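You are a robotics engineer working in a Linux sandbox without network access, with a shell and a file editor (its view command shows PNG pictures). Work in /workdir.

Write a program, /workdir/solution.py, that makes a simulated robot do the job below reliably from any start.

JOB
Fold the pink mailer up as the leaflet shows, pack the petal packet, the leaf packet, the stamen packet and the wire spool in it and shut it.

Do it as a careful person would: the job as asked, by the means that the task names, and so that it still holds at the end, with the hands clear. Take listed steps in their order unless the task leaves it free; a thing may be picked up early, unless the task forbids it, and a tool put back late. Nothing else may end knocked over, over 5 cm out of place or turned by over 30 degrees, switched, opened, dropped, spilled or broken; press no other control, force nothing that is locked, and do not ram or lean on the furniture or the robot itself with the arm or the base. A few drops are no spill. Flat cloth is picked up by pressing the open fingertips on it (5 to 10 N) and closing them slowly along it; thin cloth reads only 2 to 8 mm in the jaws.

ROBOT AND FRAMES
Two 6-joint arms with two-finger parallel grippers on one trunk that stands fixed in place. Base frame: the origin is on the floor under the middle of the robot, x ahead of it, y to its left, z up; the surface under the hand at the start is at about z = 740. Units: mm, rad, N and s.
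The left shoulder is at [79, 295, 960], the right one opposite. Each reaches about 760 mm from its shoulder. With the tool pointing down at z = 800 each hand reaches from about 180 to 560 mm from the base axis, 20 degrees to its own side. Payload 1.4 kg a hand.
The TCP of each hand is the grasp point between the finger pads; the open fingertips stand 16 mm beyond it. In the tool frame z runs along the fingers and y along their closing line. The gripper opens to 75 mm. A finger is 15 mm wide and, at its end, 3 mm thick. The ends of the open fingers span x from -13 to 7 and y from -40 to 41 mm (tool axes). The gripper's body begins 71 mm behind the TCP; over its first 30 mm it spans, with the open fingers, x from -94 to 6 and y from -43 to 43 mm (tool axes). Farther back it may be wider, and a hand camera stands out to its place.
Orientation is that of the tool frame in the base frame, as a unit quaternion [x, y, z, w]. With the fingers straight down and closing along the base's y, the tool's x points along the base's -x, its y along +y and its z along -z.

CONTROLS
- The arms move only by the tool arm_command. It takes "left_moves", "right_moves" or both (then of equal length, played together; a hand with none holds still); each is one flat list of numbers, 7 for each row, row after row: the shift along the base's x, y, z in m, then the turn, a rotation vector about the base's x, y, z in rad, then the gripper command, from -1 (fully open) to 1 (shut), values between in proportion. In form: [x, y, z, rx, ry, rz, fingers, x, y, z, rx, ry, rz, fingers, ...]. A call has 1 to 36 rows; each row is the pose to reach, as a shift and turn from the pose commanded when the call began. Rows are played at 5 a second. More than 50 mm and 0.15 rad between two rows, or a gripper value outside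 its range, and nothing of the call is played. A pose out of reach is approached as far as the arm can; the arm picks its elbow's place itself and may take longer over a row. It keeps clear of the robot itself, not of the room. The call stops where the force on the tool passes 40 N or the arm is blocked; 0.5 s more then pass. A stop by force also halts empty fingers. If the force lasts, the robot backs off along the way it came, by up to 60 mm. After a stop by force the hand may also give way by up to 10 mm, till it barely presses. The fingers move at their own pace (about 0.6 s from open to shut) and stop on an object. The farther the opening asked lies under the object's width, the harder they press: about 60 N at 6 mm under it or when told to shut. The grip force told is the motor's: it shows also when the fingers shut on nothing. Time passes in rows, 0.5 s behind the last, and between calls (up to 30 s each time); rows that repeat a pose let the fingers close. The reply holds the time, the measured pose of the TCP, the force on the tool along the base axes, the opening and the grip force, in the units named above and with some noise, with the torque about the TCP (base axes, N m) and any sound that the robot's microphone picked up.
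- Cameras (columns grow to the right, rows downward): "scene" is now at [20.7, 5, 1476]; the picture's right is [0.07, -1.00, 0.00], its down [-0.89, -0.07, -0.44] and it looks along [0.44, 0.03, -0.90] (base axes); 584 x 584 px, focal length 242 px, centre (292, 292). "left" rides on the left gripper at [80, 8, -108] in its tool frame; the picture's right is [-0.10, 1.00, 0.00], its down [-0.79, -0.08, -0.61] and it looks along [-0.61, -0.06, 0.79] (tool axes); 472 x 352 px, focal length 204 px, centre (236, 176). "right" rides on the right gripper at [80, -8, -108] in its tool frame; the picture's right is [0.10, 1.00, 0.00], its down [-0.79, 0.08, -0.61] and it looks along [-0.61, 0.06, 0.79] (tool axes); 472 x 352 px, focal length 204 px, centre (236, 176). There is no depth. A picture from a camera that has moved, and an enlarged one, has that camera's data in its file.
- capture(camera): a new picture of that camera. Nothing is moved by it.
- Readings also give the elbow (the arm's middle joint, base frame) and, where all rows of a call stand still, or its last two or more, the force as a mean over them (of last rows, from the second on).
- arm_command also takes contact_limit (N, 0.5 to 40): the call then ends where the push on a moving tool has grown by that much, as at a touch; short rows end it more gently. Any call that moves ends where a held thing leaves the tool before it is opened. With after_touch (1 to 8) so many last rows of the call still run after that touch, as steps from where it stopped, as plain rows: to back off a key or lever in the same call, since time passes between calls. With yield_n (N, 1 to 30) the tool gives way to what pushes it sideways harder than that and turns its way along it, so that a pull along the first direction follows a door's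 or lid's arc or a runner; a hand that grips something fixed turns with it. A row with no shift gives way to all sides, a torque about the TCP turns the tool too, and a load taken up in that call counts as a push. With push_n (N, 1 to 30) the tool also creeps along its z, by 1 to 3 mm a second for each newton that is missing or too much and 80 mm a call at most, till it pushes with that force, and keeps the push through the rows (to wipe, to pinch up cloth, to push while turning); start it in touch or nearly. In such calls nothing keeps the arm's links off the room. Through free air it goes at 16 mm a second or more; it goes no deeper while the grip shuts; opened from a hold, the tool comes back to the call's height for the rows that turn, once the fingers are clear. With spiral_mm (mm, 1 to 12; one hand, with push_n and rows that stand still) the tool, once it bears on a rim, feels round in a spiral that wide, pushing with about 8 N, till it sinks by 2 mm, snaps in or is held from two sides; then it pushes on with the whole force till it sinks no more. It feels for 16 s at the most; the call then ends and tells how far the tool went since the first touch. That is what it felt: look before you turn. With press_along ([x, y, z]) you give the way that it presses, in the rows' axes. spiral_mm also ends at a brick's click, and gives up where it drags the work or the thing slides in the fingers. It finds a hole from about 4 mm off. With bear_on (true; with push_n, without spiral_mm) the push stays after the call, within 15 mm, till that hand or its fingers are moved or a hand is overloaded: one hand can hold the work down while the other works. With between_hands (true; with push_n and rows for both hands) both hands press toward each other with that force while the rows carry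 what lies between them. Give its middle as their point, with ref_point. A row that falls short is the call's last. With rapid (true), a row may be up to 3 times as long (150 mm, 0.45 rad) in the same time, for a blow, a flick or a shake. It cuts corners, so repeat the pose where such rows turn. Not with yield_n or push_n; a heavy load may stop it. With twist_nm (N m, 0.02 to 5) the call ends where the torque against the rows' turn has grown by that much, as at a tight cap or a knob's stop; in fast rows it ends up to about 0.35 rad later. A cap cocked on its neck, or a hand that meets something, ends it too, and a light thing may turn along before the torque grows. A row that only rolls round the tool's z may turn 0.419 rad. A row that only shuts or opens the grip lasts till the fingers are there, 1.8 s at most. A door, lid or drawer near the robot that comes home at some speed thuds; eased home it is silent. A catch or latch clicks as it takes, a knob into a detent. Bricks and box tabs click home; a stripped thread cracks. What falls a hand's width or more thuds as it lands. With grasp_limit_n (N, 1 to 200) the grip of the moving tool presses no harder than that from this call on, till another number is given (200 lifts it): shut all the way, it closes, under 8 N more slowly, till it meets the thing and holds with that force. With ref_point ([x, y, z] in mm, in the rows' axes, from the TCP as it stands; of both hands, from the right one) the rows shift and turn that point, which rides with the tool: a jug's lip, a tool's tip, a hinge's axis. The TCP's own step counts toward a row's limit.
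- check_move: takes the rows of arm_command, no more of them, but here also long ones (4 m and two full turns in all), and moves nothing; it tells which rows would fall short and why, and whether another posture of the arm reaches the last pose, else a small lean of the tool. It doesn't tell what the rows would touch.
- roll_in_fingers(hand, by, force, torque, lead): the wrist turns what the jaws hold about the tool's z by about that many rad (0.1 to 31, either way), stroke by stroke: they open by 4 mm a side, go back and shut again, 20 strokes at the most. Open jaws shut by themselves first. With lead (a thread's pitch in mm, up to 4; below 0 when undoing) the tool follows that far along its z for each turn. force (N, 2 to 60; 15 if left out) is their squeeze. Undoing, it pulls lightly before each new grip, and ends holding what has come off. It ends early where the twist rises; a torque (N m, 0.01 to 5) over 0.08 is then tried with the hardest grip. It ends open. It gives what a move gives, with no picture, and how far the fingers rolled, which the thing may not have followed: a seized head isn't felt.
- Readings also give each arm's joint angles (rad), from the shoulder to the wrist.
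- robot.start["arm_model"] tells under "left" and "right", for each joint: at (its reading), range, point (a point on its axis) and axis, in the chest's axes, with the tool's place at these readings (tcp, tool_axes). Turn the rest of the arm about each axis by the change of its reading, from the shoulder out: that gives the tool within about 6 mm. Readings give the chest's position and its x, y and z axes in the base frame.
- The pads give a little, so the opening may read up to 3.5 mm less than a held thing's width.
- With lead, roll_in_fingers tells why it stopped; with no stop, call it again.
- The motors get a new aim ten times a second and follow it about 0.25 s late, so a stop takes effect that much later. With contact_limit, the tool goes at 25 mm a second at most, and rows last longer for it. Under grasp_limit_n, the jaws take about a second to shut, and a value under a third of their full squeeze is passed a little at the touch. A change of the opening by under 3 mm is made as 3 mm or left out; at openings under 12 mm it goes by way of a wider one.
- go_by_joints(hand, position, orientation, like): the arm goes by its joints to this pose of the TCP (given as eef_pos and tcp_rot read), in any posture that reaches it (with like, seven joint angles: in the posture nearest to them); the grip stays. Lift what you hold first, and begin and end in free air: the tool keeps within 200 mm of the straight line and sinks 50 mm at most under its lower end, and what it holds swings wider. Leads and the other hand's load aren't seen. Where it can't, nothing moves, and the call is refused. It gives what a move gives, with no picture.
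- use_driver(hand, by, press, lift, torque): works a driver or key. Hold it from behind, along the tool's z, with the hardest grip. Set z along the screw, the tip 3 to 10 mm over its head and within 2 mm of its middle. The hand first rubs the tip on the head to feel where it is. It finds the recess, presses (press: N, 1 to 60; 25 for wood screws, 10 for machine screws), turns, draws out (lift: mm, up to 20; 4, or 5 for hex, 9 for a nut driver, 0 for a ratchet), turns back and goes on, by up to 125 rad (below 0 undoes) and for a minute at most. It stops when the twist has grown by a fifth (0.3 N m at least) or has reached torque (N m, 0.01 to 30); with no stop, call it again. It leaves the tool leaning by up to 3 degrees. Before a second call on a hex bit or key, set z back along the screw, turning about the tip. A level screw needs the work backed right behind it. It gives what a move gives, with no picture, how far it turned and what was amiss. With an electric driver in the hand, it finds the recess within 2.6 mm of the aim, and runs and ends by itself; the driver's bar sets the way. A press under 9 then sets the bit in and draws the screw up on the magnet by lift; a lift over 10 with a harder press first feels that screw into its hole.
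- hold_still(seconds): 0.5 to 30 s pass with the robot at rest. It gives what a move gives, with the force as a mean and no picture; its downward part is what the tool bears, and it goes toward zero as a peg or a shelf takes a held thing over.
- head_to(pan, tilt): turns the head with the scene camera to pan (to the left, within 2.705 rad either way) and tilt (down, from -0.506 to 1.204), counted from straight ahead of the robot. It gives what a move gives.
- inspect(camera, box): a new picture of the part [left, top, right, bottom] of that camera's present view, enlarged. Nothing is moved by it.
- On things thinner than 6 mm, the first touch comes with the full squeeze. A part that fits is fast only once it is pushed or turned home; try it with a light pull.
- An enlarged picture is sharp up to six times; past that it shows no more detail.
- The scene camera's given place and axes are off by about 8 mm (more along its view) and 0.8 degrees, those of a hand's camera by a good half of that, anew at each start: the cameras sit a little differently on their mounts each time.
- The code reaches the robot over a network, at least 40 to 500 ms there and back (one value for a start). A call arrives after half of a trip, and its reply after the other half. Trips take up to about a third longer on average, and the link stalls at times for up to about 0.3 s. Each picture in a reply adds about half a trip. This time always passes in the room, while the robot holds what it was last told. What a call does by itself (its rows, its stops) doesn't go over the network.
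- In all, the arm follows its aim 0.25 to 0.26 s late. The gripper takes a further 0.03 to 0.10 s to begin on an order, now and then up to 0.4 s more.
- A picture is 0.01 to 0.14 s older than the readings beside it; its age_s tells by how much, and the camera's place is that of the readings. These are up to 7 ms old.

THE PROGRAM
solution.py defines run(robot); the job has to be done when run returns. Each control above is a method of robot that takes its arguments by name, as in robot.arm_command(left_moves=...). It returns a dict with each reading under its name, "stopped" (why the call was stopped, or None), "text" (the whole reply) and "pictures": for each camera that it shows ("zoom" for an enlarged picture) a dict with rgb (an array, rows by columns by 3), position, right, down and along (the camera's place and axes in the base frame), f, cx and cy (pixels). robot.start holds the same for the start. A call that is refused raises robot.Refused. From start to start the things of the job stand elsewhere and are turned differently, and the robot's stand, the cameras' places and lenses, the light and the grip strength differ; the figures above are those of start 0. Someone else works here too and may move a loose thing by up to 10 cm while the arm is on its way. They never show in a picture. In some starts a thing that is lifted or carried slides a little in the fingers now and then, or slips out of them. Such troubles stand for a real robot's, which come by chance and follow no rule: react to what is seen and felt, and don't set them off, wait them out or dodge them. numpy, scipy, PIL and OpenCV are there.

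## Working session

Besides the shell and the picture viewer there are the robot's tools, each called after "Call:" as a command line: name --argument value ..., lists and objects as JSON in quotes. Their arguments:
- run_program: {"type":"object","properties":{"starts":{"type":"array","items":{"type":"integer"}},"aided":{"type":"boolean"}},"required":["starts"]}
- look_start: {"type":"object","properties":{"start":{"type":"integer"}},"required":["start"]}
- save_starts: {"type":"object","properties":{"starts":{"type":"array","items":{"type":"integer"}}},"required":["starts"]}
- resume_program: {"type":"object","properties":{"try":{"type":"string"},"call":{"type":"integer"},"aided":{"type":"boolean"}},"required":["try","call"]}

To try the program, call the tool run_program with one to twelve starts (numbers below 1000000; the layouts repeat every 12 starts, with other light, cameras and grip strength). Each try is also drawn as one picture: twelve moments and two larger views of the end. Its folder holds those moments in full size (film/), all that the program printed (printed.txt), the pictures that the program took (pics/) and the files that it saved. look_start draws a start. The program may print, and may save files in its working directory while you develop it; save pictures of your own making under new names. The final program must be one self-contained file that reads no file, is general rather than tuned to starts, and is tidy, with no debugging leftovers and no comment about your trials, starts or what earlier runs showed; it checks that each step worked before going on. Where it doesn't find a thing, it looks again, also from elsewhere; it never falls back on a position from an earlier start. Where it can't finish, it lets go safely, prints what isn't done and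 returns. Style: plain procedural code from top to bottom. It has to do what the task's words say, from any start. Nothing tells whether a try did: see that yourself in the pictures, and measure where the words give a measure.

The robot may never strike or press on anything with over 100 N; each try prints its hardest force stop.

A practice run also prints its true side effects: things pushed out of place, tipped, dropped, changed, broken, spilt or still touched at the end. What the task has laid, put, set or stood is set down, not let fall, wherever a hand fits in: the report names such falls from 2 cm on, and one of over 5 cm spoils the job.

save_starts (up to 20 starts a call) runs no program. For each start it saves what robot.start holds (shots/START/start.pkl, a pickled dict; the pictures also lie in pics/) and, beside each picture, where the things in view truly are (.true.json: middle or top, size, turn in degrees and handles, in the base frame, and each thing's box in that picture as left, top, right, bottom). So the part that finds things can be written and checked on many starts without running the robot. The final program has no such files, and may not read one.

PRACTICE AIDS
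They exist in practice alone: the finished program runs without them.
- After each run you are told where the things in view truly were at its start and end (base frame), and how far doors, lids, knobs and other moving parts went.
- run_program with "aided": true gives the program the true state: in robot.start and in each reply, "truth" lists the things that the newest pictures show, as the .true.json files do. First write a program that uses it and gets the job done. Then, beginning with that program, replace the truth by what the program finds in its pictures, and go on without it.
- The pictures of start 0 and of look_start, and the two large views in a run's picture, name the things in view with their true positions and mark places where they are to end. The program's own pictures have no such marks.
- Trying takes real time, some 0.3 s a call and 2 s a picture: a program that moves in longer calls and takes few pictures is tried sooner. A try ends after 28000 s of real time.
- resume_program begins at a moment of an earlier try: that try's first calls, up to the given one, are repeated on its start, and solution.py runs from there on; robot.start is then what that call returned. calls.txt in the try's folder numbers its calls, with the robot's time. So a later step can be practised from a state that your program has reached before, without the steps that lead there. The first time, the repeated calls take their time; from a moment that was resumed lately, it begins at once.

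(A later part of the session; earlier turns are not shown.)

```bash
cd /workdir; cat src/p1_core.py
```

```text
"""Folds the pink mailer as its leaflet shows, packs the three packets and the spool in it and shuts it.

Lengths are in mm, forces in N and angles in degrees, but for the joints' angles, which are in rad.
A hand's pose is the point p between its fingertips and its tool axes R.
The mailer's frame lies on the table under the middle of its floor: X to the right, Y toward the lid, Z up.
"""
from collections import Counter

import cv2
import numpy as np
from scipy.ndimage import map_coordinates
from scipy.optimize import least_squares
from scipy.spatial.transform import Rotation

TABLE = 740.0
UP = np.array([0, 0, 1.0])
NONE = np.zeros(3)
LEFT, RIGHT = HANDS = ('left', 'right')
SIDE = {LEFT: 1, RIGHT: -1}
OTHER = {LEFT: RIGHT, RIGHT: LEFT}

world = {}   # the robot, its last reply and what is known of the cameras and the table
arms = {}    # for each hand: its arm's models and what it was last told
mailer = {}  # its place x, y, the bearing of its lid, and the angle of each panel's crease


class Setback(Exception):
    """A step did not go as planned."""


# ---------------------------------------------------------------- geometry

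def vec(*values):
    return np.array(values, float)


def norm(v):
    return np.linalg.norm(v, axis=-1)


def wrap(angle, period=360):
    return (angle + period / 2) % period - period / 2


def level(angle):
    """The level unit vector at this angle from x."""
    return vec(np.cos(np.radians(angle)), np.sin(np.radians(angle)), 0)


def turn(axis, angle):
    """The rotation by this angle about a unit axis."""
    K = np.array([[0, -axis[2], axis[1]], [axis[2], 0, -axis[0]], [-axis[1], axis[0], 0]])
    return np.eye(3) + np.sin(np.radians(angle)) * K + (1 - np.cos(np.radians(angle))) * K @ K


def to_rotvec(R):
    return Rotation.from_matrix(R).as_rotvec()


def from_rotvec(v):
    return Rotation.from_rotvec(v).as_matrix()


def tool(roll=0, toward=0, lean=0):
    """Tool axes of a hand that points down, is rolled about the vertical and then leans toward a bearing."""
    return turn(level(toward + 90), lean) @ turn(UP, roll) @ np.diag([-1., 1, -1])


# ---------------------------------------------------------------- the mailer's shape

def mirror(outline):
    return [(-X, Y) for X, Y in outline[::-1]]


def cut_blank():
    """For each panel: the panel it hangs on, a point of their crease, the way out across it, and its outline."""
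    panels = {}
    for name, parent, Y, way, half in (
            ('floor', None, 0, 0, [(98.3, -56.5), (98.3, 56.5)]),
            ('front', 'floor', -56.5, -1, [(0.1, -107.5), (7.4, -110.6), (10.5, -118), (94.8, -118), (94.8, -56.5)]),
            ('back', 'floor', 56.5, 1, [(94.8, 56.5), (94.8, 117.5), (86.8, 119.5)]),
            ('lid', 'back', 119.5, 1, [(86.8, 119.5), (86.8, 229.6)]),
            ('tuck', 'lid', 229.6, 1, [(81.8, 229.6), (81.8, 266.5), (79.2, 276), (72.2, 283.6), (62, 286.6)])):
        panels[name] = parent, vec(0, Y, 0), vec(0, way, 0), half + mirror(half)
    for h in HANDS:
        for name, parent, outline in (
                (' outer', 'floor', [(98.3, -57.8), (161.2, -57.8), (161.2, 57.8), (98.3, 57.8)]),
                (' top', h + ' outer', [(161.2, -53.8), (168, -53.8), (168, 53.8), (161.2, 53.8)]),
                (' inner', h + ' top', [(168, -53.8), (227.6, -50.4), (227.6, 50.4), (168, 53.8)]),
                (' front ear', 'front', [(94.8, -116.5), (122, -114.6), (146, -100.8), (146, -63), (142.5, -59.5),
                                         (94.8, -59.5)]),
                (' back ear', 'back', [(94.8, 59.5), (142.5, 59.5), (146, 63), (146, 101.3), (122, 115.6),
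                                       (94.8, 117.5)]),
                (' wing', 'lid', [(86.8, 122), (99, 124.6), (114.2, 134.7), (126.8, 149), (140.2, 168.5),
                                  (140.2, 203.7), (86.8, 222.6)])):
            out = vec(-SIDE[h], 0, 0)
            panels[h + name] = parent, out * outline[0][0], out, mirror(outline) if h == LEFT else outline
    return panels


PANELS = cut_blank()


def panel_poses(shape):
    """For each panel the rotation and shift that take a point of the flat blank into the base frame."""
    poses = {'floor': (turn(UP, shape['bearing'] - 90), vec(shape['x'], shape['y'], TABLE + 1.5))}
    for name, (parent, crease, out, _) in PANELS.items():
        if parent:
            R, t = poses[parent]
            folded = R @ turn((out[1], -out[0], 0), shape[name])
            poses[name] = folded, t + (R - folded) @ crease
    return poses


def on_panel(name, X, Y, angles=()):
    """A point of a panel and the normal of its inner face, with some creases at other angles than they are now."""
    R, t = panel_poses({**mailer, **dict(angles)})[name]
    return t + R @ vec(X, Y, 0), R[:, 2]


def along(X, Y, Z=0):
    """A vector of the mailer's frame in the base frame."""
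    return turn(UP, mailer['bearing'] - 90) @ vec(X, Y, Z)


def at(X, Y, Z=0):
    """A point of the mailer's frame in the base frame."""
    return vec(mailer['x'], mailer['y'], TABLE) + along(X, Y, Z)


def local(p):
    """A point of the base frame in the mailer's frame."""
    return (p - at(0, 0)) @ turn(UP, mailer['bearing'] - 90)


def aim(roll=0, toward=0, lean=0, h=LEFT):
    """tool() counted from the lid's bearing; mirrored if h is the right hand."""
    return tool(mailer['bearing'] + SIDE[h] * roll, mailer['bearing'] + SIDE[h] * toward, lean)


# ---------------------------------------------------------------- the arms

TIP = vec(0, 0, 16)                                    # the point between the fingertips, from the TCP
JOINTS = [0, 1, 3, 4, 5, 6]
STIFFNESS = vec(80, 80, 80, 10, 10, 10)                # of the motors, N m / rad
FLEX = 0.125 / STIFFNESS                               # of the links behind them, rad / N m
STICTION = vec(5.5, 20, 14.5, 12, 12, 11.5) / 1000     # how far a joint stays behind its aim
BIAS = vec(0, -2, -2, 0, 0, 0) / 1000
BACKLASH = 0.0017
WEIGHTS = vec(1.4, 1.0, 0.45, 0.4, 0.75) * 9.81
HULL = np.array([(x, y, z) for x, half, z in ((10, 56, -78), (-94, 56, -78), (98, 21, -108), (98, 21, -142))
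                 for y in (-half, half)], float)       # corners of the gripper's body and of its camera


def arm_model(given):
    limits = np.array(given['range'])[JOINTS] + [0.06, -0.06]
    limits[2, 0] = 0.3
    axes = np.array(given['axis'])[JOINTS]
    return dict(zero=np.array(given['at'])[JOINTS], limits=limits, axes=axes / norm(axes)[:, None],
                points=np.array(given['point'])[JOINTS] + 960 * UP, tcp=np.array(given['tcp']) + 960 * UP,
                R=Rotation.from_matrix(np.array(given['tool_axes']).T).as_matrix())


def corrected(model, errors):
    """The model of the arm as it is. errors: six joint offsets, the camera's mount (6) and the arm's foot (6)."""
    R, foot = from_rotvec(errors[15:]), model['points'][0]
    return dict(model, zero=model['zero'] - errors[:6], axes=model['axes'] @ R.T, R=R @ model['R'],
                points=(model['points'] - foot) @ R.T + foot + errors[12:15],
                tcp=R @ (model['tcp'] - foot) + foot + errors[12:15])


def chain(model, q):
    """The hand's pose at these joint angles, and each joint's axis and a point on it."""
    R, t, axes, points = np.eye(3), NONE, [], []
    for axis, point, angle in zip(model['axes'], model['points'], np.degrees(q - model['zero'])):
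        axes.append(R @ axis)
        points.append(R @ point + t)
        R = R @ turn(axis, angle)
        t = points[-1] - R @ point
    return R @ (model['tcp'] + model['R'] @ TIP) + t, R @ model['R'], np.array(axes), np.array(points)


def pose(model, q):
    return chain(model, q)[:2]


def torques(model, q, force, point):
    """Joint torques of a force at a point of the hand, and those of the arm's own weight."""
    p, R, axes, points = chain(model, q)
    pushing = np.cross(axes, p + R @ point - points) @ force
    centres = np.vstack([(points[1:-1] + points[2:]) / 2, points[5] + 45 * R[:, 2]])
    levers = np.array([WEIGHTS[max(j - 1, 0):] @ (centres[max(j - 1, 0):] - points[j]) for j in range(6)])
    return pushing / 1000, np.cross(levers, axes)[:, 2] / 1000


def joints_for(model, p, R, q):
    """Joint angles near q for a pose, and by how many mm and degrees they miss it. The lean gives way first."""
    low, high = model['limits'].T
    for _ in range(60):
        now, axes_now, axes, points = chain(model, q)
        miss = np.r_[p - now, 40 * to_rotvec(R @ axes_now.T)]
        J, free = np.vstack([np.cross(axes, now - points).T, 40 * axes.T]), np.ones(6, bool)
        for _ in range(3):
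            step = np.linalg.solve((J * free).T @ (J * free) + (2 + miss @ miss / 20) * np.eye(6), (J * free).T @ miss)
            stuck = ((q <= low) & (step < 0)) | ((q >= high) & (step > 0))
            if not stuck.any():
                break
            free &= ~stuck
        if abs(step).max() < 2e-5:
            break
        q = np.clip(q + step * min(1, 0.2 / abs(step).max()), low, high)
    return q, norm(miss[:3]), np.degrees(norm(miss[3:]) / 40)


def posture(h, p, R):
    """joints_for() in the arm's usual posture, from wherever the arm is now."""
    model, tries = arms[h]['true'], []
    for roll in (0, -1.5, 1.5):
        tries.append(joints_for(model, p, R, vec(model['zero'][0], 0.3, 1.6, 1.0, 1.57, roll)))
        if sum(tries[-1][1:]) < 0.2:
            break
    return min(tries, key=lambda found: sum(found[1:]))


def within_reach(h, p, R, floor=25):
    """Whether the hand can take this pose at ease, its body clear of the table and of the robot's own plate."""
    if (p + HULL @ R.T)[:, 2].min() < TABLE + floor:
        return False
    q, off, askew = posture(h, p, R)
    p, R = pose(arms[h]['read'], q)
    from_plate = norm(np.maximum(abs(p + HULL @ R.T) - (160, 450, 850), 0)).min()
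    return off + askew < 0.5 and from_plate > 26 and abs(q[:, None] - arms[h]['true']['limits']).min() > 0.08


def motor_angles(h):
    return np.array(world['reply'][h + '_joint angles'])[JOINTS]


def link_angles(h):
    """The links' angles: those read at the motors, with flex and backlash."""
    arm, q = arms[h], motor_angles(h)
    pushing, weight = torques(arm['read'], q, arm['F'], arm['at'])
    return q + FLEX * (weight - pushing) - BACKLASH * arm['way']


def where(h):
    return pose(arms[h]['true'], link_angles(h))


def opening(h):
    return world['reply'][h + '_opening']


def take_stock(h):
    """Count the arm's next moves from where it is."""
    arm, R = arms[h], Rotation.from_quat(world['reply'][h + '_tcp_rot']).as_matrix()
    arm.update(told=(world['reply'][h + '_eef_pos'] + R @ TIP, R), motors=motor_angles(h), way=np.zeros(6), F=NONE,
               at=NONE, g=opening(h))
    arm.update(q=link_angles(h), p=where(h)[0], R=where(h)[1])


def lay_rows(h, way_points, speed):
    """Rows along way points. A way point may give: a place p, a shift `by` from it, tool axes R, the opening g,
    a force F that the hand is to exert at its point `at`, a speed v (mm a row) or a number of rows n, and `swing`
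    to turn the hand as its joints have it. What it leaves out stays as it was."""
    model, last, rows = arms[h]['true'], arms[h], []
    for point in way_points:
        goal = {key: point.get(key, last[key]) for key in ('p', 'R', 'g', 'F', 'at')}
        goal['p'] = goal['p'] + point.get('by', NONE)
        q, pace = last['q'], point.get('v', speed)
        twist = to_rotvec(goal['R'] @ last['R'].T)
        swing = (posture(h, goal['p'], goal['R']) if point.get('swing') else joints_for(model, goal['p'], goal['R'], q))[0] - q
        length, angle = norm(goal['p'] - last['p']), max(norm(twist), abs(swing).max())
        n = point.get('n') or int(np.ceil(max(1, length / pace, angle / min(0.13, pace * 0.008))))
        parts = list(np.arange(1, n + 1) / n)
        if point is way_points[-1] and 'n' not in point and length + 200 * angle > 8 * n:
            parts[-1:] = 1 - vec(0.4, 0.12, 0) / n
        for t in parts:
            p, R = last['p'] + (goal['p'] - last['p']) * t, from_rotvec(twist * t) @ last['R']
            if point.get('swing') and t < 1:
                q = last['q'] + swing * t
                R = pose(model, q)[1]
            q, off, _ = joints_for(model, p, R, q)
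            if off > 25:
                raise Setback(f'the {h} hand does not reach')
            rows.append(dict(goal, q=q, p=p, R=R, F=last['F'] + (goal['F'] - last['F']) * t))
        last = rows[-1]
    return rows


def allow_for_softness(h, rows):
    """Give each row the motor angles that bring the soft, sticking arm to its pose with its force."""
    model, last = arms[h]['read'], arms[h]
    for row in rows:
        row['way'] = np.clip(last['way'] + (row['q'] - last['q']) / 0.0015, -1, 1)
        pushing, weight = torques(model, row['q'], row['F'], row['at'])
        motors = row['q'] + pushing / STIFFNESS + FLEX * (pushing - weight) + row['way'] * (STICTION + BACKLASH) + BIAS
        row['motors'] = np.clip(motors, model['limits'][:, 0] - 0.05, model['limits'][:, 1] + 0.05)
        row['told'] = pose(model, row['motors'])
        last = row


def change(old, new):
    """Shift (m) and turn of the TCP between two poses."""
    return np.r_[(new[0] - old[0] - (new[1] - old[1]) @ TIP) / 1000, to_rotvec(new[1] @ old[1].T)]


def move(ways, speed=30, **options):
    """Take the hands, together, along their way points; ways holds one or a list of them for each hand that moves."""
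    rows = {h: lay_rows(h, way if isinstance(way, list) else [way], speed) for h, way in ways.items()}
    count = max(map(len, rows.values()))
    for h in rows:
        rows[h] += [dict(rows[h][-1]) for _ in range(count - len(rows[h]))]
        allow_for_softness(h, rows[h])
    steps, last = [], arms
    for i in range(count):
        step = {h: rows[h][i] for h in rows}
        changes = np.array([change(last[h]['told'], step[h]['told']) for h in rows])
        parts = int(np.ceil(max(norm(changes[:, :3]).max() / 0.044, norm(changes[:, 3:]).max() / 0.135)))
        for j in range(1, parts):
            between = {h: last[h]['motors'] + (step[h]['motors'] - last[h]['motors']) * j / parts for h in rows}
            steps.append({h: dict(step[h], motors=q, told=pose(arms[h]['read'], q)) for h, q in between.items()})
        steps.append(step)
        last = step
    for i in range(0, len(steps), 36):
        play(steps[i:i + 36], options)


def play(steps, options):
    moves = {h + '_moves': [float(x) for step in steps
                            for x in (*change(arms[h]['told'], step[h]['told']), 1 - 2 * min(step[h]['g'], 75) / 75)]
             for h in steps[0]}
    reply = world['reply'] = world['robot'].arm_command(**moves, **options)
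    world['clicks'][world['listening']] += (reply.get('heard') or '').count('click')
    for h, row in steps[-1].items():
        arms[h].update(row)
    if reply['stopped'] or 'short' in reply['text'] or 'reach' in reply['text']:
        for h in steps[0]:
            take_stock(h)
        raise Setback(reply['stopped'] or 'a move fell short')


def aim_anew(h):
    """After a stop the arm's aim is only roughly known: give it one."""
    reply = world['reply']
    place = dict(position=list(reply[h + '_eef_pos']), orientation=list(reply[h + '_tcp_rot']))
    take_stock(h)
    world['reply'] = world['robot'].go_by_joints(hand=h, like=list(reply[h + '_joint angles']), **place)


def wait(seconds):
    world['reply'] = world['robot'].hold_still(seconds=seconds)


def stand_by(*hands, x=330, y=380):
    """Bring hands to where they do not hide the mailer."""
    move({h: dict(p=vec(x, SIDE[h] * y, 930), R=tool(), F=NONE, swing=True) for h in hands or HANDS}, speed=42)


def clear_view():
    """Bring the hands to where they hide nothing on the table."""
    stand_by(x=210, y=470)
```

```bash
cd /workdir; cat src/p3_steps.py | head -420
```

```text
# ---------------------------------------------------------------- way points on the card

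def beside(h, out, Y, Z=0):
    """A point of the mailer's frame, this far out toward a hand's side."""
    return at(-SIDE[h] * out, Y, Z)


def behind(name, X, Y, gap, angles):
    """The point this far behind the middle of a panel's card, and the way in which a push there folds it."""
    p, normal = on_panel(name, X, Y, angles)
    return p - gap * normal, normal


def finger(p, R, g, toward=-UP):
    """The way point that brings one fingertip of the open hand to p: the one that lies farther toward a direction."""
    offset = np.sign(R[:, 1] @ toward) * g / 2
    return dict(p=p - offset * R[:, 1], R=R, g=g, at=vec(0, offset, 0))


def riding(h, name, X, Y, slant, angles=()):
    """The way point of a hand that has a panel between its jaws. It comes from its own side, and by `slant` from
    the panel's far end."""
    R, t = panel_poses({**mailer, **dict(angles)})[name]
    z, y = level(slant) * (SIDE[h], -1, 0), -SIDE[h] * UP
    return dict(p=t + R @ vec(-SIDE[h] * X, Y, 0), R=R @ np.column_stack([np.cross(y, z), y, z]), at=NONE, v=14)


def bulge(R, normal):
    """How far the last 22 mm of the shut fingers stand out from their tip in a direction."""
    x, y, z = normal @ R
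    return max(abs(y) * (3 + back / 7) + max(6 * x, -(5 + 0.86 * back) * x) - back * z for back in (0, 22))


def spring(angle, length, rest=0):
    """The moment (N mm) with which a crease of this length resists, when it is folded beyond where it rests."""
    return length * np.radians(np.clip(angle - rest, 0, 17 + 0.37 * max(angle - 17, 0)))


def drawn_back(point, distance, **more):
    """A way point on the way to another one, this far back along the fingers."""
    return dict(point, by=-distance * point['R'][:, 2], **more)


def take_panel(ways, grip, distance, g):
    """Bring open jaws round panels, along the fingers, and shut them."""
    move({h: [drawn_back(way, distance, g=g, swing=True, v=40), dict(way, v=20)] for h, way in ways.items()})
    move({h: dict(g=0, n=7) for h in ways}, grasp_limit_n=grip)


def leave(h, g, distance):
    """Way points that open the jaws and draw the hand back along its fingers."""
    return [dict(F=NONE, n=2), dict(g=g, n=3), dict(by=-distance * arms[h]['R'][:, 2], v=20)]


def expect(angles):
    """Note where creases should rest now; from here on, pictures are searched for them."""
    mailer.update(angles)
    world['creased'] |= set(angles)


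# ---------------------------------------------------------------- moving the mailer

def slide_blank(x, y, bearing):
    """Press two fingertips on the flat blank and draw it toward a place."""
    missing = wrap(bearing - mailer['bearing'])
    start, end = at(0, 45), vec(x - 20 * (abs(missing) > 30), y, TABLE) + 45 * level(bearing)
    angle = np.clip(2.3 * missing, -75, 75) * (start[0] - end[0] < 60)
    spots = {h: at(0, 15, 3) + 112 * SIDE[h] * level(90 - angle / 2) for h in HANDS}
    move({h: [dict(p=spots[h] + 60 * UP, R=tool(-60 * SIDE[h], 120 * SIDE[h], 22), g=0, at=NONE, swing=True, v=40),
              dict(p=spots[h] + 8 * UP)] for h in HANDS})
    paths = {h: [start + (end - start) * t + turn(UP, angle * t) @ (spots[h] - start) for t in np.linspace(0, 1, 9)]
             for h in HANDS}
    n = int(max(norm(path[1] - path[0]) for path in paths.values()) / 12) + 1
    move({h: [dict(p=path[0], n=2), dict(F=-3.5 * UP, n=2)]
          + [dict(p=b, F=-3.5 * UP + 1.6 * (b - a) / (norm(b - a) + 0.1), n=n) for a, b in zip(path, path[1:])]
          + [dict(n=1)] for h, path in paths.items()})
    move({h: [dict(F=NONE, n=2), dict(by=50 * UP, v=20)] for h in HANDS})
    mailer['bearing'] += 0.42 * angle
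    mailer['x'], mailer['y'], _ = end - along(0, 45)


def on_front(k, angle=88, lift=0):
    """The way point of the hand that has the front wall between its jaws."""
    X, Y, *stance = arms[k]['hold']
    return dict(p=on_panel('front', X, Y, {'front': angle})[0] + lift * UP, at=NONE, F=NONE,
                R=turn(along(1, 0), 90 - angle) @ aim(*stance))


def take_front(k, X=None):
    """Grip the front wall: with a hand that leans out to its side, or with an upright one at X."""
    Y = -89 if world['packed'] else -80.5
    arms[k]['hold'] = (-38 * SIDE[k], Y, -90 * SIDE[k], 90 * SIDE[k], 35) if X is None else (X, Y, 90)
    take_panel({k: on_front(k, min(90, mailer['front'] + 4))}, grip=40, distance=80, g=60)
    if not 0.3 < opening(k) < 8:
        raise Setback('the front wall is not between the jaws')
    arms[k]['hold'] = (local(where(k)[0])[0], *arms[k]['hold'][1:])


def carry(k, x, y, bearing):
    """Take the mailer to a place by its front wall, and hold it down there."""
    move({k: dict(on_front(k, lift=5), n=2)})
    mailer.update(x=x, y=y, bearing=bearing, front=88)
    move({k: [dict(on_front(k, lift=5), v=14), dict(on_front(k), n=2), dict(F=-8 * UP, n=2)]})
    feel_place(k)


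def feel_place(k):
    """Take the mailer's place from that of the hand on its front wall."""
    p, R = where(k)
    across = R[:, 1] * np.sign(R[:, 1] @ along(0, 1))
    mailer['bearing'] = np.degrees(np.arctan2(across[1], across[0]))
    mailer['x'], mailer['y'], _ = at(0, 0) + p - on_front(k)['p']


def work_place(step):
    """Where the mailer is to lie for a step, with all of it on the table: x, y and the lid's bearing."""
    x, margin, y, bearing = {'front': (390, 135, 40, -60), 'back': (388, 85, 48, -42), 'sides': (410, 115, 0, 0)}[step]
    return max(x, world['edge'] + margin), y, bearing


def lies_at(x, y, bearing):
    return np.hypot(mailer['x'] - x, mailer['y'] - y) < 18 and abs(wrap(mailer['bearing'] - bearing)) < 6


# ---------------------------------------------------------------- front and back wall

def pin_floor(k):
    p = at(0, 26, 3)
    move({k: [dict(p=p + 60 * UP, R=aim(90, -30, 25), g=0, at=NONE, swing=True), dict(p=p + 3 * UP, v=20)]},
         grasp_limit_n=200)
    move({k: [dict(p=p - 2 * UP, n=2), dict(F=-3 * UP, n=2), dict(F=-16 * UP, n=4)]})


def get_under_front():
    """The right hand grips the front wall's edge against a fingertip on the floor, and rolls it up a little;
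    a left finger slips under it. Tells whether the grip held."""
    def rolled(angle, g):
        R = turn(along(-1, 0), angle - 2.3) @ aim(90)
        return dict(finger(at(80, -50, 3), R, g, along(0, 1)), n=1)

    flat, start = aim(90, 180, 68), rolled(0, 75)
    move({RIGHT: [drawn_back(start, 70, swing=True, n=0), drawn_back(start, 4, v=20, n=0)],
          LEFT: [dict(finger(at(-80, -135, 60), flat, 75), swing=True), dict(finger(at(-80, -129, 6), flat, 75), v=20)]})
    move({RIGHT: [dict(start, at=0.3 * start['at'], n=2), dict(F=-22 * UP, n=5),
                  dict(rolled(0, 70), at=0.3 * start['at'], g=63, n=4)]}, grasp_limit_n=200)
    move({RIGHT: [dict(rolled(angle, 66), g=g) for angle, g in ((6, 60), (12, 60), (16, 57))]})
    held = world['reply']['right_finger_force'] > 2.5
    if held:
        move({LEFT: dict(finger(at(-80, -103, 5), flat, 75), n=4)})
    move({RIGHT: [dict(by=along(0, -7, 2), g=75, F=NONE, n=4), dict(by=along(0, 15, 50))]})
    return held


def push_front(angles, R, g, rest):
    for angle in angles:
        p, normal = behind('front', -60, -104.5, 3.5, {'front': angle})
        yield dict(finger(p, R(angle), g), F=normal * 1.2 * spring(angle, 205, rest) / 48, v=12)


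def raise_front():
    """Raise the front wall with a finger that lies flat under it."""
    def flat(_):
        return aim(90, 180, 68)

    if not get_under_front():
        move({LEFT: dict(by=60 * UP)})
        return
    expect({'front': 46})
    pin_floor(RIGHT)
    move({LEFT: [*push_front((25, 35, 50, 65, 80, 95, 102), flat, 75, 0)]})
    wait(2)
    move({LEFT: [*push_front((80, 65, 50), flat, 75, 50), dict(by=along(0, -50)), dict(by=50 * UP)],
          RIGHT: [dict(n=6), dict(F=NONE, n=2), dict(by=90 * UP)]})


def fold_front():
    """Bend the front wall well over, so that it stays upright."""
    def steeper(angle):
        return aim(90, 180, np.clip(180 - angle, 48, 55))

    rest = mailer['front']
    start = next(push_front([min(rest, 50) - 8], steeper, 0, 180))
    pin_floor(RIGHT)
    move({LEFT: [dict(start, by=along(0, -45, 50), swing=True), dict(start, by=along(0, -35)), dict(start, v=12)]})
    expect({'front': 82})
    move({LEFT: [*push_front((50, 65, 80, 100, 110, 120, 130, 138, 146), steeper, 0, rest)]})
    wait(6)
    move({LEFT: [*push_front((130, 115, 100, 85, 70), steeper, 0, 85), dict(by=along(0, -30, 70))],
          RIGHT: [dict(n=10), dict(F=NONE, n=2), dict(by=90 * UP)]})


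def raise_back():
    """Lift the mailer by its front wall, lay its lid on a finger, and raise the back wall with that finger."""
    def pushing(angles, rest):
        for angle in angles:
            lever = np.interp(angle, (10, 80), (105, 80))
            p, normal = behind('back', 74, 56.5 + lever, 3, {'back': angle})
            yield dict(finger(p, turn(along(1, 0), 0.6 * max(0, angle - 25)) @ aim(0, -90, 68), 75), v=12,
                       F=normal * (spring(angle, 205, rest) + 24 * level(angle)[0]) / lever)

    take_front(LEFT, -15)
    move({LEFT: dict(on_front(LEFT, 90, 110), v=15)})
    mailer.update(zip(('x', 'y', 'bearing'), work_place('back')))
    move({LEFT: dict(on_front(LEFT, 90, 110), v=12)})
    path = [finger(at(*p), aim(0, -90, 68), 75) for p in ((165, 168, 70), (158, 165, 6), (112, 165, 6), (76, 160, 8))]
    move({RIGHT: [dict(path[0], swing=True), dict(path[1], v=20)]})
    move({RIGHT: path[2:]}, speed=10)
    move({LEFT: [dict(on_front(LEFT, 90, 15), F=along(0, 0.7), v=15), dict(on_front(LEFT, 90), n=3), dict(n=2)]})
    feel_place(LEFT)
    inner = finger(at(-15, -28, 8), aim(90, 0, 1), 56, along(0, 1))
    move({LEFT: [dict(g=56, n=4), dict(inner, v=8), dict(by=-5 * UP, n=2), dict(F=-16 * UP, n=4)]})
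    expect({'back': 56, 'lid': 5, 'left wing': 0, 'right wing': 10})
    move({RIGHT: [*pushing((20, 35, 50, 65, 80, 95, 105), 0)]})
    wait(5)
    move({RIGHT: [*pushing((90, 75, 62), 65), dict(by=along(85, 0), F=NONE)]})
    move({LEFT: leave(LEFT, 56, 85)})


def fold_back():
    """Pin the left side of the blank and bend the back wall well over, so that it stays upright."""
    def pushing(lever, angles, rest):
        for angle in angles:
            p, normal = behind('back', 5, 56.5 + lever, 5, {'back': angle})
            yield dict(p=p, R=aim(45, -45, np.interp(angle, (60, 85, 110, 140), (72, 64, 50, 35))), g=0, v=12,
                       F=normal * 1.2 * (spring(angle, 205, rest) + 24 * level(angle)[0]) / lever)

    rest = mailer['back']
    start = dict(next(pushing(92, [min(rest, 60) - 6], 180)), F=NONE)
    move({RIGHT: [dict(p=at(165, 160, 60), R=aim(30, -60, 66), g=0, at=NONE, swing=True),
                  dict(p=at(25, 185, 55), R=start['R']), start],
          LEFT: [dict(p=at(-198, -10, 55), R=aim(), g=52, at=NONE, swing=True), dict(p=at(-198, -10, 8), v=20),
                 dict(by=-6 * UP, n=2), dict(F=-20 * UP, n=4)]}, grasp_limit_n=200)
    expect({'back': 92, 'left back ear': -24, 'right back ear': -24})
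    move({RIGHT: [*pushing(92, (55, 70, 85, 100, 110, 120, 130, 138), rest)]})
    wait(2)
    move({RIGHT: [*pushing(92, (120, 105, 90, 70), 80), *pushing(56, [64], 80)]})
    move({RIGHT: [*pushing(56, (85, 100, 115, 130, 140, 150, 160), 70)]})
    wait(4)
    move({RIGHT: dict(F=1.5 * arms[RIGHT]['F'], n=4)})
    wait(8)
    move({RIGHT: [*pushing(56, (140, 120, 105, 90, 75), 92), dict(by=along(60, 50, 30), F=NONE)]})
    move({LEFT: [dict(F=NONE, n=2), dict(by=along(-10, 0, 80))]})


def bring(step):
    take_front(LEFT, -15)
    carry(LEFT, *work_place(step))
    move({LEFT: leave(LEFT, 56, 85)})


# ---------------------------------------------------------------- ears and side walls

def fold_ear(h, name):
    """Push an ear in, well past square, with the shut fingers."""
    def pushing(angles, rest, gap=0):
        for angle in angles:
            stance = (75, 90, 40) if front else [np.interp(angle, (0, 40, 70, 100, 125, 146), column) for column in (
                (9, 24, 43, 14, 2, 1), (88, 115, 134, 145, 165, 182), (50, 54, 55, 55, 50, 50))]
            R, lever = aim(*stance, h=h), 36 if front else np.interp(angle, (70, 100), (32, 36))
            p, normal = on_panel(name, -(95 + lever) * SIDE[h], -86 if front else 78.5, {name: angle})
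            yield dict(p=p - normal * (1.5 + gap + bulge(R, normal)), R=R, g=0, at=NONE, v=12 if front else 7,
                       F=normal * spring(angle, 57, rest) / lever)

    front, rest, out = 'front' in name, mailer[name], -SIDE[h]
    start = next(pushing([min(rest, 0) - 8], 0, 10 if front else 20))
    move({h: [dict(start, by=along(60 * out, 0, 50), swing=True, v=40), dict(start, by=along(30 * out, 0, 5)),
              dict(start, v=20)]}, grasp_limit_n=200)
    expect({name: 88})
    world['tries'][name] += 1
    move({h: [*pushing((min(rest, 0), 10, 30, 50, 70, 85, 100, 115, 128, 138, 146), rest)]})
    wait(4)
    move({h: [*pushing((130, 115, 100, 85, 70), 92), dict(by=along(50 * out, -10, 30), F=NONE)]})


def fold_ears(h, names):
    k = OTHER[h]
    take_front(k)
    for name in names:
        carry(k, work_place('sides')[0], 0, 15 * SIDE[h] * ('back' in name))
        move({k: dict(F=-13 * UP, n=2)})
        fold_ear(h, name)
    move({k: leave(k, 56, 85)})


def right_lid(h):
    """Grip a wing, pull the back wall upright by it, and bend it and the lid back, out of the side wall's way."""
    def gripping(back, lid, wing):
        return riding(h, name, 110, 183, 35, {'back': back, 'lid': lid, name: wing})

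    k, name, x = OTHER[h], h + ' wing', work_place('sides')[0]
    take_front(k)
    carry(k, x - 10, 0, 20 * SIDE[h])
    take_panel({h: gripping(mailer['back'], mailer['lid'], mailer[name])}, grip=40, distance=70, g=70)
    peak = gripping(93, -10, -27)
    crease = (on_panel('lid', -87 * SIDE[h], 119.5, {'back': 93})[0] - peak['p']) @ peak['R']
    move({h: [gripping(85, -3, 0), dict(peak, F=along(0, -3.2), at=crease), dict(n=10)],
          k: [dict(n=2), dict(F=along(0, 2.5, -10), n=5)]})
    expect({'back': 88, 'lid': -3, name: -10})
    move({h: dict(gripping(89, -5, -12), F=along(0, -0.5)), k: dict(F=-8 * UP, n=2)})
    move({h: leave(h, 50, 75)})
    carry(k, x, 0, 0)
    move({k: leave(k, 56, 85)})


def side_angles(h, outer, top, inner):
    return {h + ' outer': outer, h + ' top': top, h + ' inner': inner}


def raise_side(h):
    """Tilt the mailer, lay its side on a finger, and raise the outer wall with that finger."""
    def pushing(angles, rest):
        for angle in angles:
            angles = side_angles(h, min(angle, 90), max(angle - 90, 0), 0)
            p, normal = behind(h + name, -reach * SIDE[h], -8, 3, angles)
            yield dict(finger(p, flat, 75), F=normal * spring(angle, 115, rest) / (reach - 98), v=12)

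    k = OTHER[h]
    name, reach = (' inner', 195) if mailer[h + ' top'] + mailer[h + ' inner'] < 20 else (' outer', 150)
    take_front(k)
    carry(k, *work_place('sides'))
    flat, down = aim(0, 90, 68, h), dict(p=arms[k]['p'], R=arms[k]['R'], n=5)
    tilt, edge = turn(along(0, SIDE[h]), 7.5), beside(k, 98, 0)
    move({h: [dict(finger(beside(h, 250, -8, 70), flat, 75), swing=True),
              dict(finger(beside(h, 245, -8, 8), flat, 75), v=20)],
          k: [dict(F=NONE, n=2), dict(p=edge + tilt @ (down['p'] - edge), R=tilt @ down['R'], n=5)]})
    move({h: dict(finger(beside(h, reach, -8, 10 if reach > 160 else 6), flat, 75), v=12)})
    move({k: [down, dict(F=-12 * UP, n=3)]})
    expect(side_angles(h, 48, mailer[h + ' top'], mailer[h + ' inner']))
    move({h: [*pushing((20, 35, 50, 65, 80, 90, 110), 0)]})
    wait(2)
    move({h: [*pushing((80, 60), 50), dict(by=along(-60 * SIDE[h], 0), F=NONE)]})
    move({k: leave(k, 56, 85)})


def fold_side(h):
    """Fold the inner wall over the ears and down, pinch the two walls together and press their tabs home."""
    def pushing(outer, top, inner, g, lean, force):
        p, normal = behind(h + ' inner', -207 * SIDE[h], -8, 4, side_angles(h, outer, top, inner))
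        R = turn(along(0, -SIDE[h]), lean) @ aim(0, 180, 35, h)
        return dict(finger(p, R, g, along(SIDE[h], 0)), F=normal * force, v=10)

    def astride(outer):
        p, normal = behind(h + ' outer', -147 * SIDE[h], -8, 4, {h + ' outer': outer})
        R = turn(along(0, -SIDE[h]), min(90 - outer, 38)) @ aim(0, 180, 35, h)
        return dict(finger(p, R, 52, -normal), F=normal * spring(outer, 115, rest) / 49, v=10)

    k, rest = OTHER[h], mailer[h + ' outer']
    if mailer[h + ' top'] + mailer[h + ' inner'] < 50:
        way = [pushing(*stage) for stage in (
            (38, 0, 0, 52, 38, 0), (55, 0, 0, 52, 32, 0.3), (72, 0, 0, 52, 22, 0.6), (90, 0, 0, 52, 12, 1),
            (90, 25, 15, 52, 5, 2), (90, 45, 30, 52, 0, 2), (90, 60, 45, 52, 0, 2))]
        approach = along(-45 * SIDE[h], 0, 10)
    else:
        way = [astride(outer) for outer in np.linspace(rest - 8, 92, 5)]
        approach = -60 * way[0]['R'][:, 2]
    take_front(k)
    carry(k, *work_place('sides'))
    move({h: [dict(way[0], by=approach, swing=True, v=30), dict(way[0], v=15)], k: dict(F=-12 * UP, n=3)},
         grasp_limit_n=200)
    expect(side_angles(h, 50, 40, 60))
    world['listening'] = h
    move({h: way[1:]})
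    move({h: [pushing(90, top, inner, g, 0, 2) for top, inner, g in ((75, 50, 52), (80, 60, 44), (80, 75, 34), (80, 86, 26))]})
    move({h: [dict(p=beside(h, 95, -8, 30), g=18, F=NONE, at=NONE, n=2), dict(by=4 * UP, g=0, n=3), dict(n=8)]},
         grasp_limit_n=40)
    if opening(h) < 14:
        expect(side_angles(h, 90, 75, 105))
        move({h: [dict(g=13, n=2), dict(g=0, n=7), dict(by=-3 * UP, F=-14 * UP, n=6), dict(n=1)]}, grasp_limit_n=8)
    move({h: leave(h, 40, 70)})
    move({k: leave(k, 56, 85)})


def locked(h):
    return world['clicks'][h] >= 2


def press_side(h):
    """Press on the top of a side wall till its tabs click."""
    world['listening'] = h
    move({h: [dict(p=beside(h, 93, -20, 95), R=aim(-90, 90, 10, h), g=16, at=NONE, swing=True),
              dict(p=beside(h, 93, -20, 70), v=15)]}, grasp_limit_n=200)
    move({h: [dict(by=-5 * UP, n=2), dict(F=-10 * UP, n=3)]})
    for force in (16, 21, 25, 29):
        if not locked(h):
            move({h: [dict(F=-force * UP, n=3), dict(n=1)]})
    move({h: [dict(F=NONE, n=3), dict(by=50 * UP, v=20)]})


# ---------------------------------------------------------------- the lid

def fold_tuck():
    """Grip the tuck flap from the side and bend it well over."""
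    def gripping(lid, tuck, force=0):
        return dict(riding(LEFT, 'tuck', 62, 260, 40, {'lid': lid, 'tuck': tuck}), F=along(0, force))

    take_front(RIGHT)
    carry(RIGHT, 410, -15, -10)
    start = gripping(mailer['lid'], mailer['tuck'])
    move({LEFT: [dict(start, by=along(-55, 0), g=60, swing=True, v=40), dict(start, v=20)]})
    move({LEFT: dict(g=0, n=6)}, grasp_limit_n=40)
    expect({'tuck': 66, 'lid': -6})
    move({LEFT: [gripping(*stage) for stage in ((8, 20), (10, 45), (0, 70, 1), (-14, 93, 2), (-28, 116, 2.8))]})
    wait(5)
    move({LEFT: [gripping(-10, 90, 1), gripping(2, 66)]})
    move({LEFT: leave(LEFT, 40, 60)})
    carry(RIGHT, 420, 0, 0)
    move({RIGHT: leave(RIGHT, 56, 85)})


def fold_wings():
    """Grip both wings, fold them in and lead them into the box; then lower the lid on by its edge."""
    def gripping(h, wing, lid, x, slant=32, force=0):
        angles = {h + ' wing': wing, 'lid': lid, 'x': x}
        return dict(riding(h, h + ' wing', 125, 174, slant, angles), F=-force * UP)

    def let_go(h):
        return [dict(g=22, F=NONE, n=3), dict(by=-40 * arms[h]['R'][:, 2], v=15), dict(by=along(-60 * SIDE[h], 0, 30))]

    def over_edge(lid, height=0, force=0):
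        return dict(p=on_panel('lid', 20, 229.6, {'lid': lid})[0] + (height - 1) * UP, R=aim(70, -125, 35), g=18,
```

```bash
cd /workdir; sed -n 420,470p src/p3_steps.py; cat src/p4_things.py; cat src/p5_main.py
```

```text
        return dict(p=on_panel('lid', 20, 229.6, {'lid': lid})[0] + (height - 1) * UP, R=aim(70, -125, 35), g=18,
                    F=-force * UP, v=12)

    x = mailer['x']
    take_panel({h: gripping(h, mailer[h + ' wing'], mailer['lid'], x) for h in HANDS}, grip=25, distance=50, g=50)
    expect({'lid': 45, 'left wing': 88, 'right wing': 88})
    mailer.update(x=535, y=0, bearing=0)
    for stages in (((15, 0, x), (35, 0, 450), (55, 0, 480), (75, 2, 515), (92, 7, 535)),
                   ((92, 17, 535, 32, 0.5), (92, 27, 535, 33, 1))):
        move({h: [dict(gripping(h, *stage), n=4) for stage in stages] for h in HANDS})
    move({LEFT: dict(F=-2.5 * UP, n=3), RIGHT: let_go(RIGHT)})
    move({RIGHT: [dict(over_edge(26, 40), by=along(60, 0), swing=True, v=30), over_edge(26, 30), over_edge(26, 3),
                  over_edge(30, 0, 2)]})
    move({LEFT: let_go(LEFT)})
    move({RIGHT: [over_edge(lid, 0, 3) for lid in (38, 47, 57)]})
    wait(5)
    move({RIGHT: [dict(by=30 * UP, F=NONE, v=5), dict(by=along(40, 0, 50))]})


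def shut_lid():
    """Pin the box, push the tuck flap in behind the front wall with one finger and press the lid down with the other."""
    def on_tuck(lid, tuck, gap=0, g=36, steep=55):
        p, normal = on_panel('tuck', 0, 263, {'lid': lid, 'tuck': tuck})
        moment = 164 * np.clip(np.radians(tuck - rest + 22), 0, 0.58 + 0.004 * tuck) * (tuck > rest)
        down, back, _ = level(min(tuck + lid - 90, steep))
        return dict(finger(p - normal * (gap + 3 + 3 * max(0, -normal[2] - 0.6)), R, g), n=3,
                    F=moment / 34 * along(0, back, -down))

    def on_lid(lid, g, force):
        p, normal = behind('lid', 0, 209, 2.5, {'lid': lid})
        return dict(finger(p, R, g, UP), F=normal * force, n=3)

    lid, rest, R = mailer['lid'], mailer['tuck'], aim(90, 180, 48)
    R = turn(R[:, 1] * np.sign(R[2, 1]), 15) @ R
    move({LEFT: [dict(p=at(-150, 0, 85), R=aim(90, 90, 35), g=56, at=NONE, swing=True), dict(p=at(-105, 0, 76), v=20),
                 dict(p=at(-91.5, 0, 74), n=3), dict(by=-5 * UP, n=2), dict(F=-5 * UP, n=2), dict(F=-22 * UP, n=4)],
          RIGHT: [dict(on_tuck(lid, rest, 50), swing=True, n=0), dict(on_tuck(lid, rest, 8), v=20, n=0)]},
         grasp_limit_n=200)
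    expect({'lid': 90, 'tuck': 90})
    move({RIGHT: [on_tuck(*stage) for stage in ((lid, rest), (lid + 1, 80), (lid + 2, 92), (46, 104), (47, 116))]})
    move({RIGHT: [on_tuck(*stage, 0, 33, 50) for stage in ((54, 116), (61, 114), (68, 112))]})
    move({RIGHT: [on_lid(*stage) for stage in ((70, 45, 2.5), (74, 60, 3), (82, 60, 3), (90, 60, 3.5), (92, 60, 7))]})
    move({LEFT: [dict(F=NONE, n=3), dict(by=along(-30, 0, 40))]})
    wait(5)
    move({RIGHT: [dict(F=NONE, n=3), dict(by=along(0, -10, 15), v=5), dict(by=along(30, -10, 70))]})


# ---------------------------------------------------------------- the things to pack

# For each thing, in the order of packing: where the fingertips come down in the box, how far they then slide, the
# hand's lean, and how far in front of the thing's middle they grip it.
SLOTS = {'petal packet': ((-41, 0), (0, 0), 30, 5), 'leaf packet': ((14, 0), (-19, 0), 30, 4),
         'stamen packet': ((43, 6), (0, 5), 30, 13), 'wire spool': ((45, -27), (0, 4), 18, 0)}
GRIP_HEIGHT = 6


def nearer_hand(place):
    return LEFT if place[1] > 0 else RIGHT


def find_things():
    """Note the place of each thing that lies in view outside the box."""
    clear_view()
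    overview = table_view()
    places = {name: locate(name, overview) for name in SIZES if name not in world['packed']}
    world['things'] = {name: place for name, place in places.items() if place is not None}
    stand_by()


def free_of_others(name, points, margin):
    return all(norm(np.array(points)[:, :2] - place[:2]).min() > np.hypot(*SIZES[other][:2]) / 2 + margin
               for other, place in world['things'].items() if other != name)


def round_thing(place, twist, span, lean, ahead):
    """The way point of the open hand round a thing, rolled by `twist` against it."""
    roll = place[2] + twist
    return dict(p=vec(*place[:2], TABLE + GRIP_HEIGHT) - ahead * level(roll), R=tool(roll, roll + 180, lean),
                g=min(span + 28, 75), at=NONE)


def choose_grip(h, name, place, leans, exact, ahead=0):
    """The last arguments of round_thing() for a grip that the hand can take, or None.
    If exact, the jaws close squarely on the long sides."""
    length, width, _ = SIZES[name]
    if length == width:
        twists = [(wrap(roll - place[2]), width) for roll in (0, -30, 30, -60, 60, -90, 90, -120, 120)]
    else:
        twists = [(0, width)] + [(12, width), (-12, width), (90, length)] * (not exact)
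        twists = [(twist + flip, span) for twist, span in twists for flip in (0, 180)]
    for grip in ((*twist, lean, ahead) for twist in twists for lean in leans):
        p, R, g, _ = round_thing(place, *grip).values()
        if (free_of_others(name, [p + R[:, 1] * g / 2, p - R[:, 1] * g / 2], 10)
                and within_reach(h, p, R) and within_reach(h, p + 40 * UP, R)):
            return grip
    return None


def take_thing(h, name, *manner):
    """Hover over a thing till the hand's camera shows it at rest, grip it and lift it a little."""
    place = world['things'][name]
    for _ in range(4):
        grip = choose_grip(h, name, place, *manner)
        if grip is None:
            break
        move({h: [dict(round_thing(place, *grip), by=40 * UP, swing=True), dict(n=1)]}, speed=40)
        before = place
        place = find_thing(placed(hand_view(h), arms[h]['true'], arms[h]['errors']), name, arms[h]['colours'])
        if place is None:
            break
        place[2] = before[2] + wrap(place[2] - before[2], 180) * (name != 'wire spool')
        if norm(place - before) < 16:
            point = round_thing(place, *grip)
            move({h: [dict(point, by=28 * UP, n=2), dict(point, v=12)]})
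            move({h: dict(g=0, n=7)}, grasp_limit_n=12)
            if not -7 < opening(h) - grip[1] < 6:
                break
            move({h: dict(by=28 * UP, v=14)})
            return grip
    raise Setback(f'the {name} could not be gripped')


def set_down(h, name, way, clearance):
    """Carry what the hand holds along way points, set it down and let go."""
    move({h: way}, speed=25)
    if opening(h) < SIZES[name][1] - 8:
        raise Setback(f'the {name} has slipped out')
    move({h: [dict(F=-1.0 * UP, n=2), dict(g=opening(h) + clearance, n=4), dict(F=NONE, n=1), dict(by=90 * UP, v=18)]})


def park(name):
    """Put a thing aside, out of the way of the folding and ready to be packed."""
    h = nearer_hand(world['things'][name])
    spots = [vec(max(365, world['edge'] + 60) + x, y * SIDE[h], TABLE + GRIP_HEIGHT)
             for y in (440, 480) for x in (0, 105, 50, 150)]
    spots = [spot for spot in spots if free_of_others(name, [spot], 55)
             and on_table([spot[:2] + 35 * level(bearing)[:2] for bearing in (0, 90, 180, 270)]).all()]
    if not spots:
        raise Setback(f'there is no room for the {name}')
    twist, _, lean, _ = take_thing(h, name, (15, 0, 30, -24, 40), False)
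    rolls = (-30 * SIDE[h], 0) if name == 'wire spool' else sorted((wrap(twist), wrap(twist + 180)), key=abs)
    poses = [(spot, tool(roll + off, roll + off + 180, lean)) for off in (0, 25, -25, 50, -50, 90)
             for spot in spots for roll in rolls]
    p, R = next((pose for pose in poses if within_reach(h, *pose)), (arms[h]['p'] - 28 * UP, arms[h]['R']))
    set_down(h, name, [dict(p=p + 28 * UP, R=R, swing=True), dict(p=p, v=10)], 20)


def packing_grip(name):
    """choose_grip()'s last arguments for a grip that fits into the box."""
    return SLOTS[name][2:3], True, SLOTS[name][3]


def pack(name):
    """Take a thing, lift it over the side wall and set it down in its slot."""
    h, ((X, Y), slide, lean, _) = nearer_hand(world['things'][name]), SLOTS[name]
    take_thing(h, name, *packing_grip(name))
    set_down(h, name, [dict(p=beside(h, 190, Y - 15, 34), R=aim(0, 180, lean), swing=True),
                       dict(p=beside(h, 170, Y - 15, 88)), dict(p=at(X, Y - 15, 88)), dict(p=at(X, Y, 84), v=8),
                       dict(p=at(X, Y, 30), v=12), dict(by=-UP * (25 - GRIP_HEIGHT), v=7),
                       dict(by=along(*slide), n=5), dict(by=-2 * UP, n=2)], 9)


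def in_box(view, name):
    for hull in coloured_patches(view, name, world['colours']):
        X, Y, _ = local(cast(view, hull[:, 0], TABLE + 20).mean(0))
        if abs(X) < 80 and abs(Y) < 50:
            return True
    return False


# ---------------------------------------------------------------- the job

def begin(robot):
    world.update({'robot': robot, 'reply': robot.start, 'scene': as_view(robot.start['pictures']['scene']),
                  'scene errors': np.zeros(6), 'creased': set(), 'clicks': Counter(), 'listening': None,
                  'tries': Counter(), 'things': {}, 'packed': [], 'calibrated': False})
    for h in HANDS:
        model = arm_model(robot.start['arm_model'][h])
        arms[h] = dict(read=model, true=model, errors=np.zeros(18), F=NONE, at=NONE, way=np.zeros(6))
        take_stock(h)


def calibrate():
    """Bring the cameras and the arms into one frame, with the flat blank as their gauge."""
    clear_view()
    survey()
    calibrate_scene_camera()
    before = dict(mailer)
    for h in HANDS:
        calibrate_arm(h)
    look()
    if np.hypot(mailer['x'] - before['x'], mailer['y'] - before['y']) > 6:
        raise Setback('the blank was moved meanwhile')
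    world['calibrated'] = True


def look():
    """See where the mailer is, how its creases stand and what lies in it."""
    stand_by()
    fixed = {name for h in filter(locked, HANDS)
             for name in ('front', 'back', h + ' front ear', h + ' back ear', *side_angles(h, 0, 0, 0))}
    for name in fixed:
        mailer[name] = 81 if 'top' in name else 99 if 'inner' in name else 90
    view = find_mailer([name for name in PANELS if name in world['creased'] - fixed])
    if all(map(locked, HANDS)) and mailer['tuck'] < 40:
        world['packed'] = [name for name in SIZES if in_box(view, name)]


def open_ears(h):
    """The ears of a side that are still to be pushed in; they have to stand nearly square for the side wall to rise.
    The push on the back ear may bend the front ear out again."""
    tries, names = world['tries'], [h + ' back ear', h + ' front ear']
    while names:
        fussy = mailer[h + ' outer'] < 30 and tries[names[0]] < 3 + tries['raise_side', h]
        if mailer[names[0]] < (77 if fussy else 60):
            break
        names.pop(0)
    return names


def side_step(h):
    """What is to be done next for a side wall that is not locked."""
    tries, outer = world['tries'], mailer[h + ' outer']
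    if outer > 78 and tries['press_side', h] < tries['fold_side', h]:
        return press_side
    if min(local(on_panel(h + ' wing', -X * SIDE[h], 178)[0])[1] for X in (87, 140)) < 54:
        return right_lid
    if outer < 30:
        return raise_side
    return fold_side if locked(OTHER[h]) or tries['right_lid', h] > tries['fold_side', h] else right_lid


def next_step():
    """The first step of the job that is still to do, and its arguments; None when all is done."""
    if not world['calibrated']:
        return calibrate,
    unlocked = [h for h in (RIGHT, LEFT) if not locked(h)]
    if not world['tries']['fold_ears', RIGHT]:
        if not world['tries']['raise_front',]:
            find_things()
            for name, (x, y, _) in sorted(world['things'].items(), key=lambda thing: -abs(thing[1][1])):
                if abs(y) < 410:
                    return park, name
        if mailer['front'] < 28:
            return (raise_front,) if lies_at(*work_place('front')) else (slide_blank, *work_place('front'))
        if mailer['front'] < (70 if 'back' not in world['creased'] else 50):
            return fold_front,
        if mailer['back'] < 30:
            return raise_back,
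        if mailer['back'] < 76:
            return (fold_back,) if lies_at(*work_place('back')) else (bring, 'back')
    for h in unlocked:
        if open_ears(h):
            return fold_ears, h, open_ears(h)
    if unlocked:
        return side_step(unlocked[0]), unlocked[0]
    for name in SLOTS:
        if name not in world['packed']:
            find_things()
            if name not in world['things']:
                raise Setback(f'the {name} is not in view')
            place = world['things'][name]
            return pack if choose_grip(nearer_hand(place), name, place, *packing_grip(name)) else park, name
    if mailer['tuck'] < 45:
        return fold_tuck,
    if min(mailer[h + ' wing'] for h in HANDS) < 70 or mailer['lid'] < 20:
        return fold_wings,
    if mailer['lid'] < 84:
        return shut_lid,
    return None


def let_go():
    """After a setback: take the load off both arms, open the jaws a little and draw the hands back from the work."""
    for stage in range(4):
        for h in HANDS:
            low = arms[h]['p'][2] < TABLE + 170
            try:
                if stage in (0, 2):
                    aim_anew(h)
                elif stage == 1 and low:
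                    move({h: dict(g=min(opening(h) + 25, 75), n=4)})
                    move({h: dict(by=-70 * arms[h]['R'][:, 2] + 15 * UP, v=15)})
                elif stage == 3:
                    move({h: dict(by=50 * low * UP)})
                    stand_by(h)
            except (Setback, world['robot'].Refused) as setback:
                print(f'While the {h} hand drew back:', setback)


def run(robot):
    begin(robot)
    setbacks = 0
    while setbacks < 12:
        try:
            if world['calibrated']:
                look()
            step = next_step()
            if step is None:
                print('The mailer is folded, packed and shut.')
                return
            task = step[0].__name__, *step[1:2]
            world['tries'][task] += 1
            if world['tries'][task] > (10 if step[0] is slide_blank else 7):
                break
            world['listening'] = None
            perform(step)
        except (Setback, robot.Refused) as setback:
            print('Setback:', setback)
            setbacks += 1
            let_go()
    print('Not done')


def perform(step):
    step[0](*step[1:])
```

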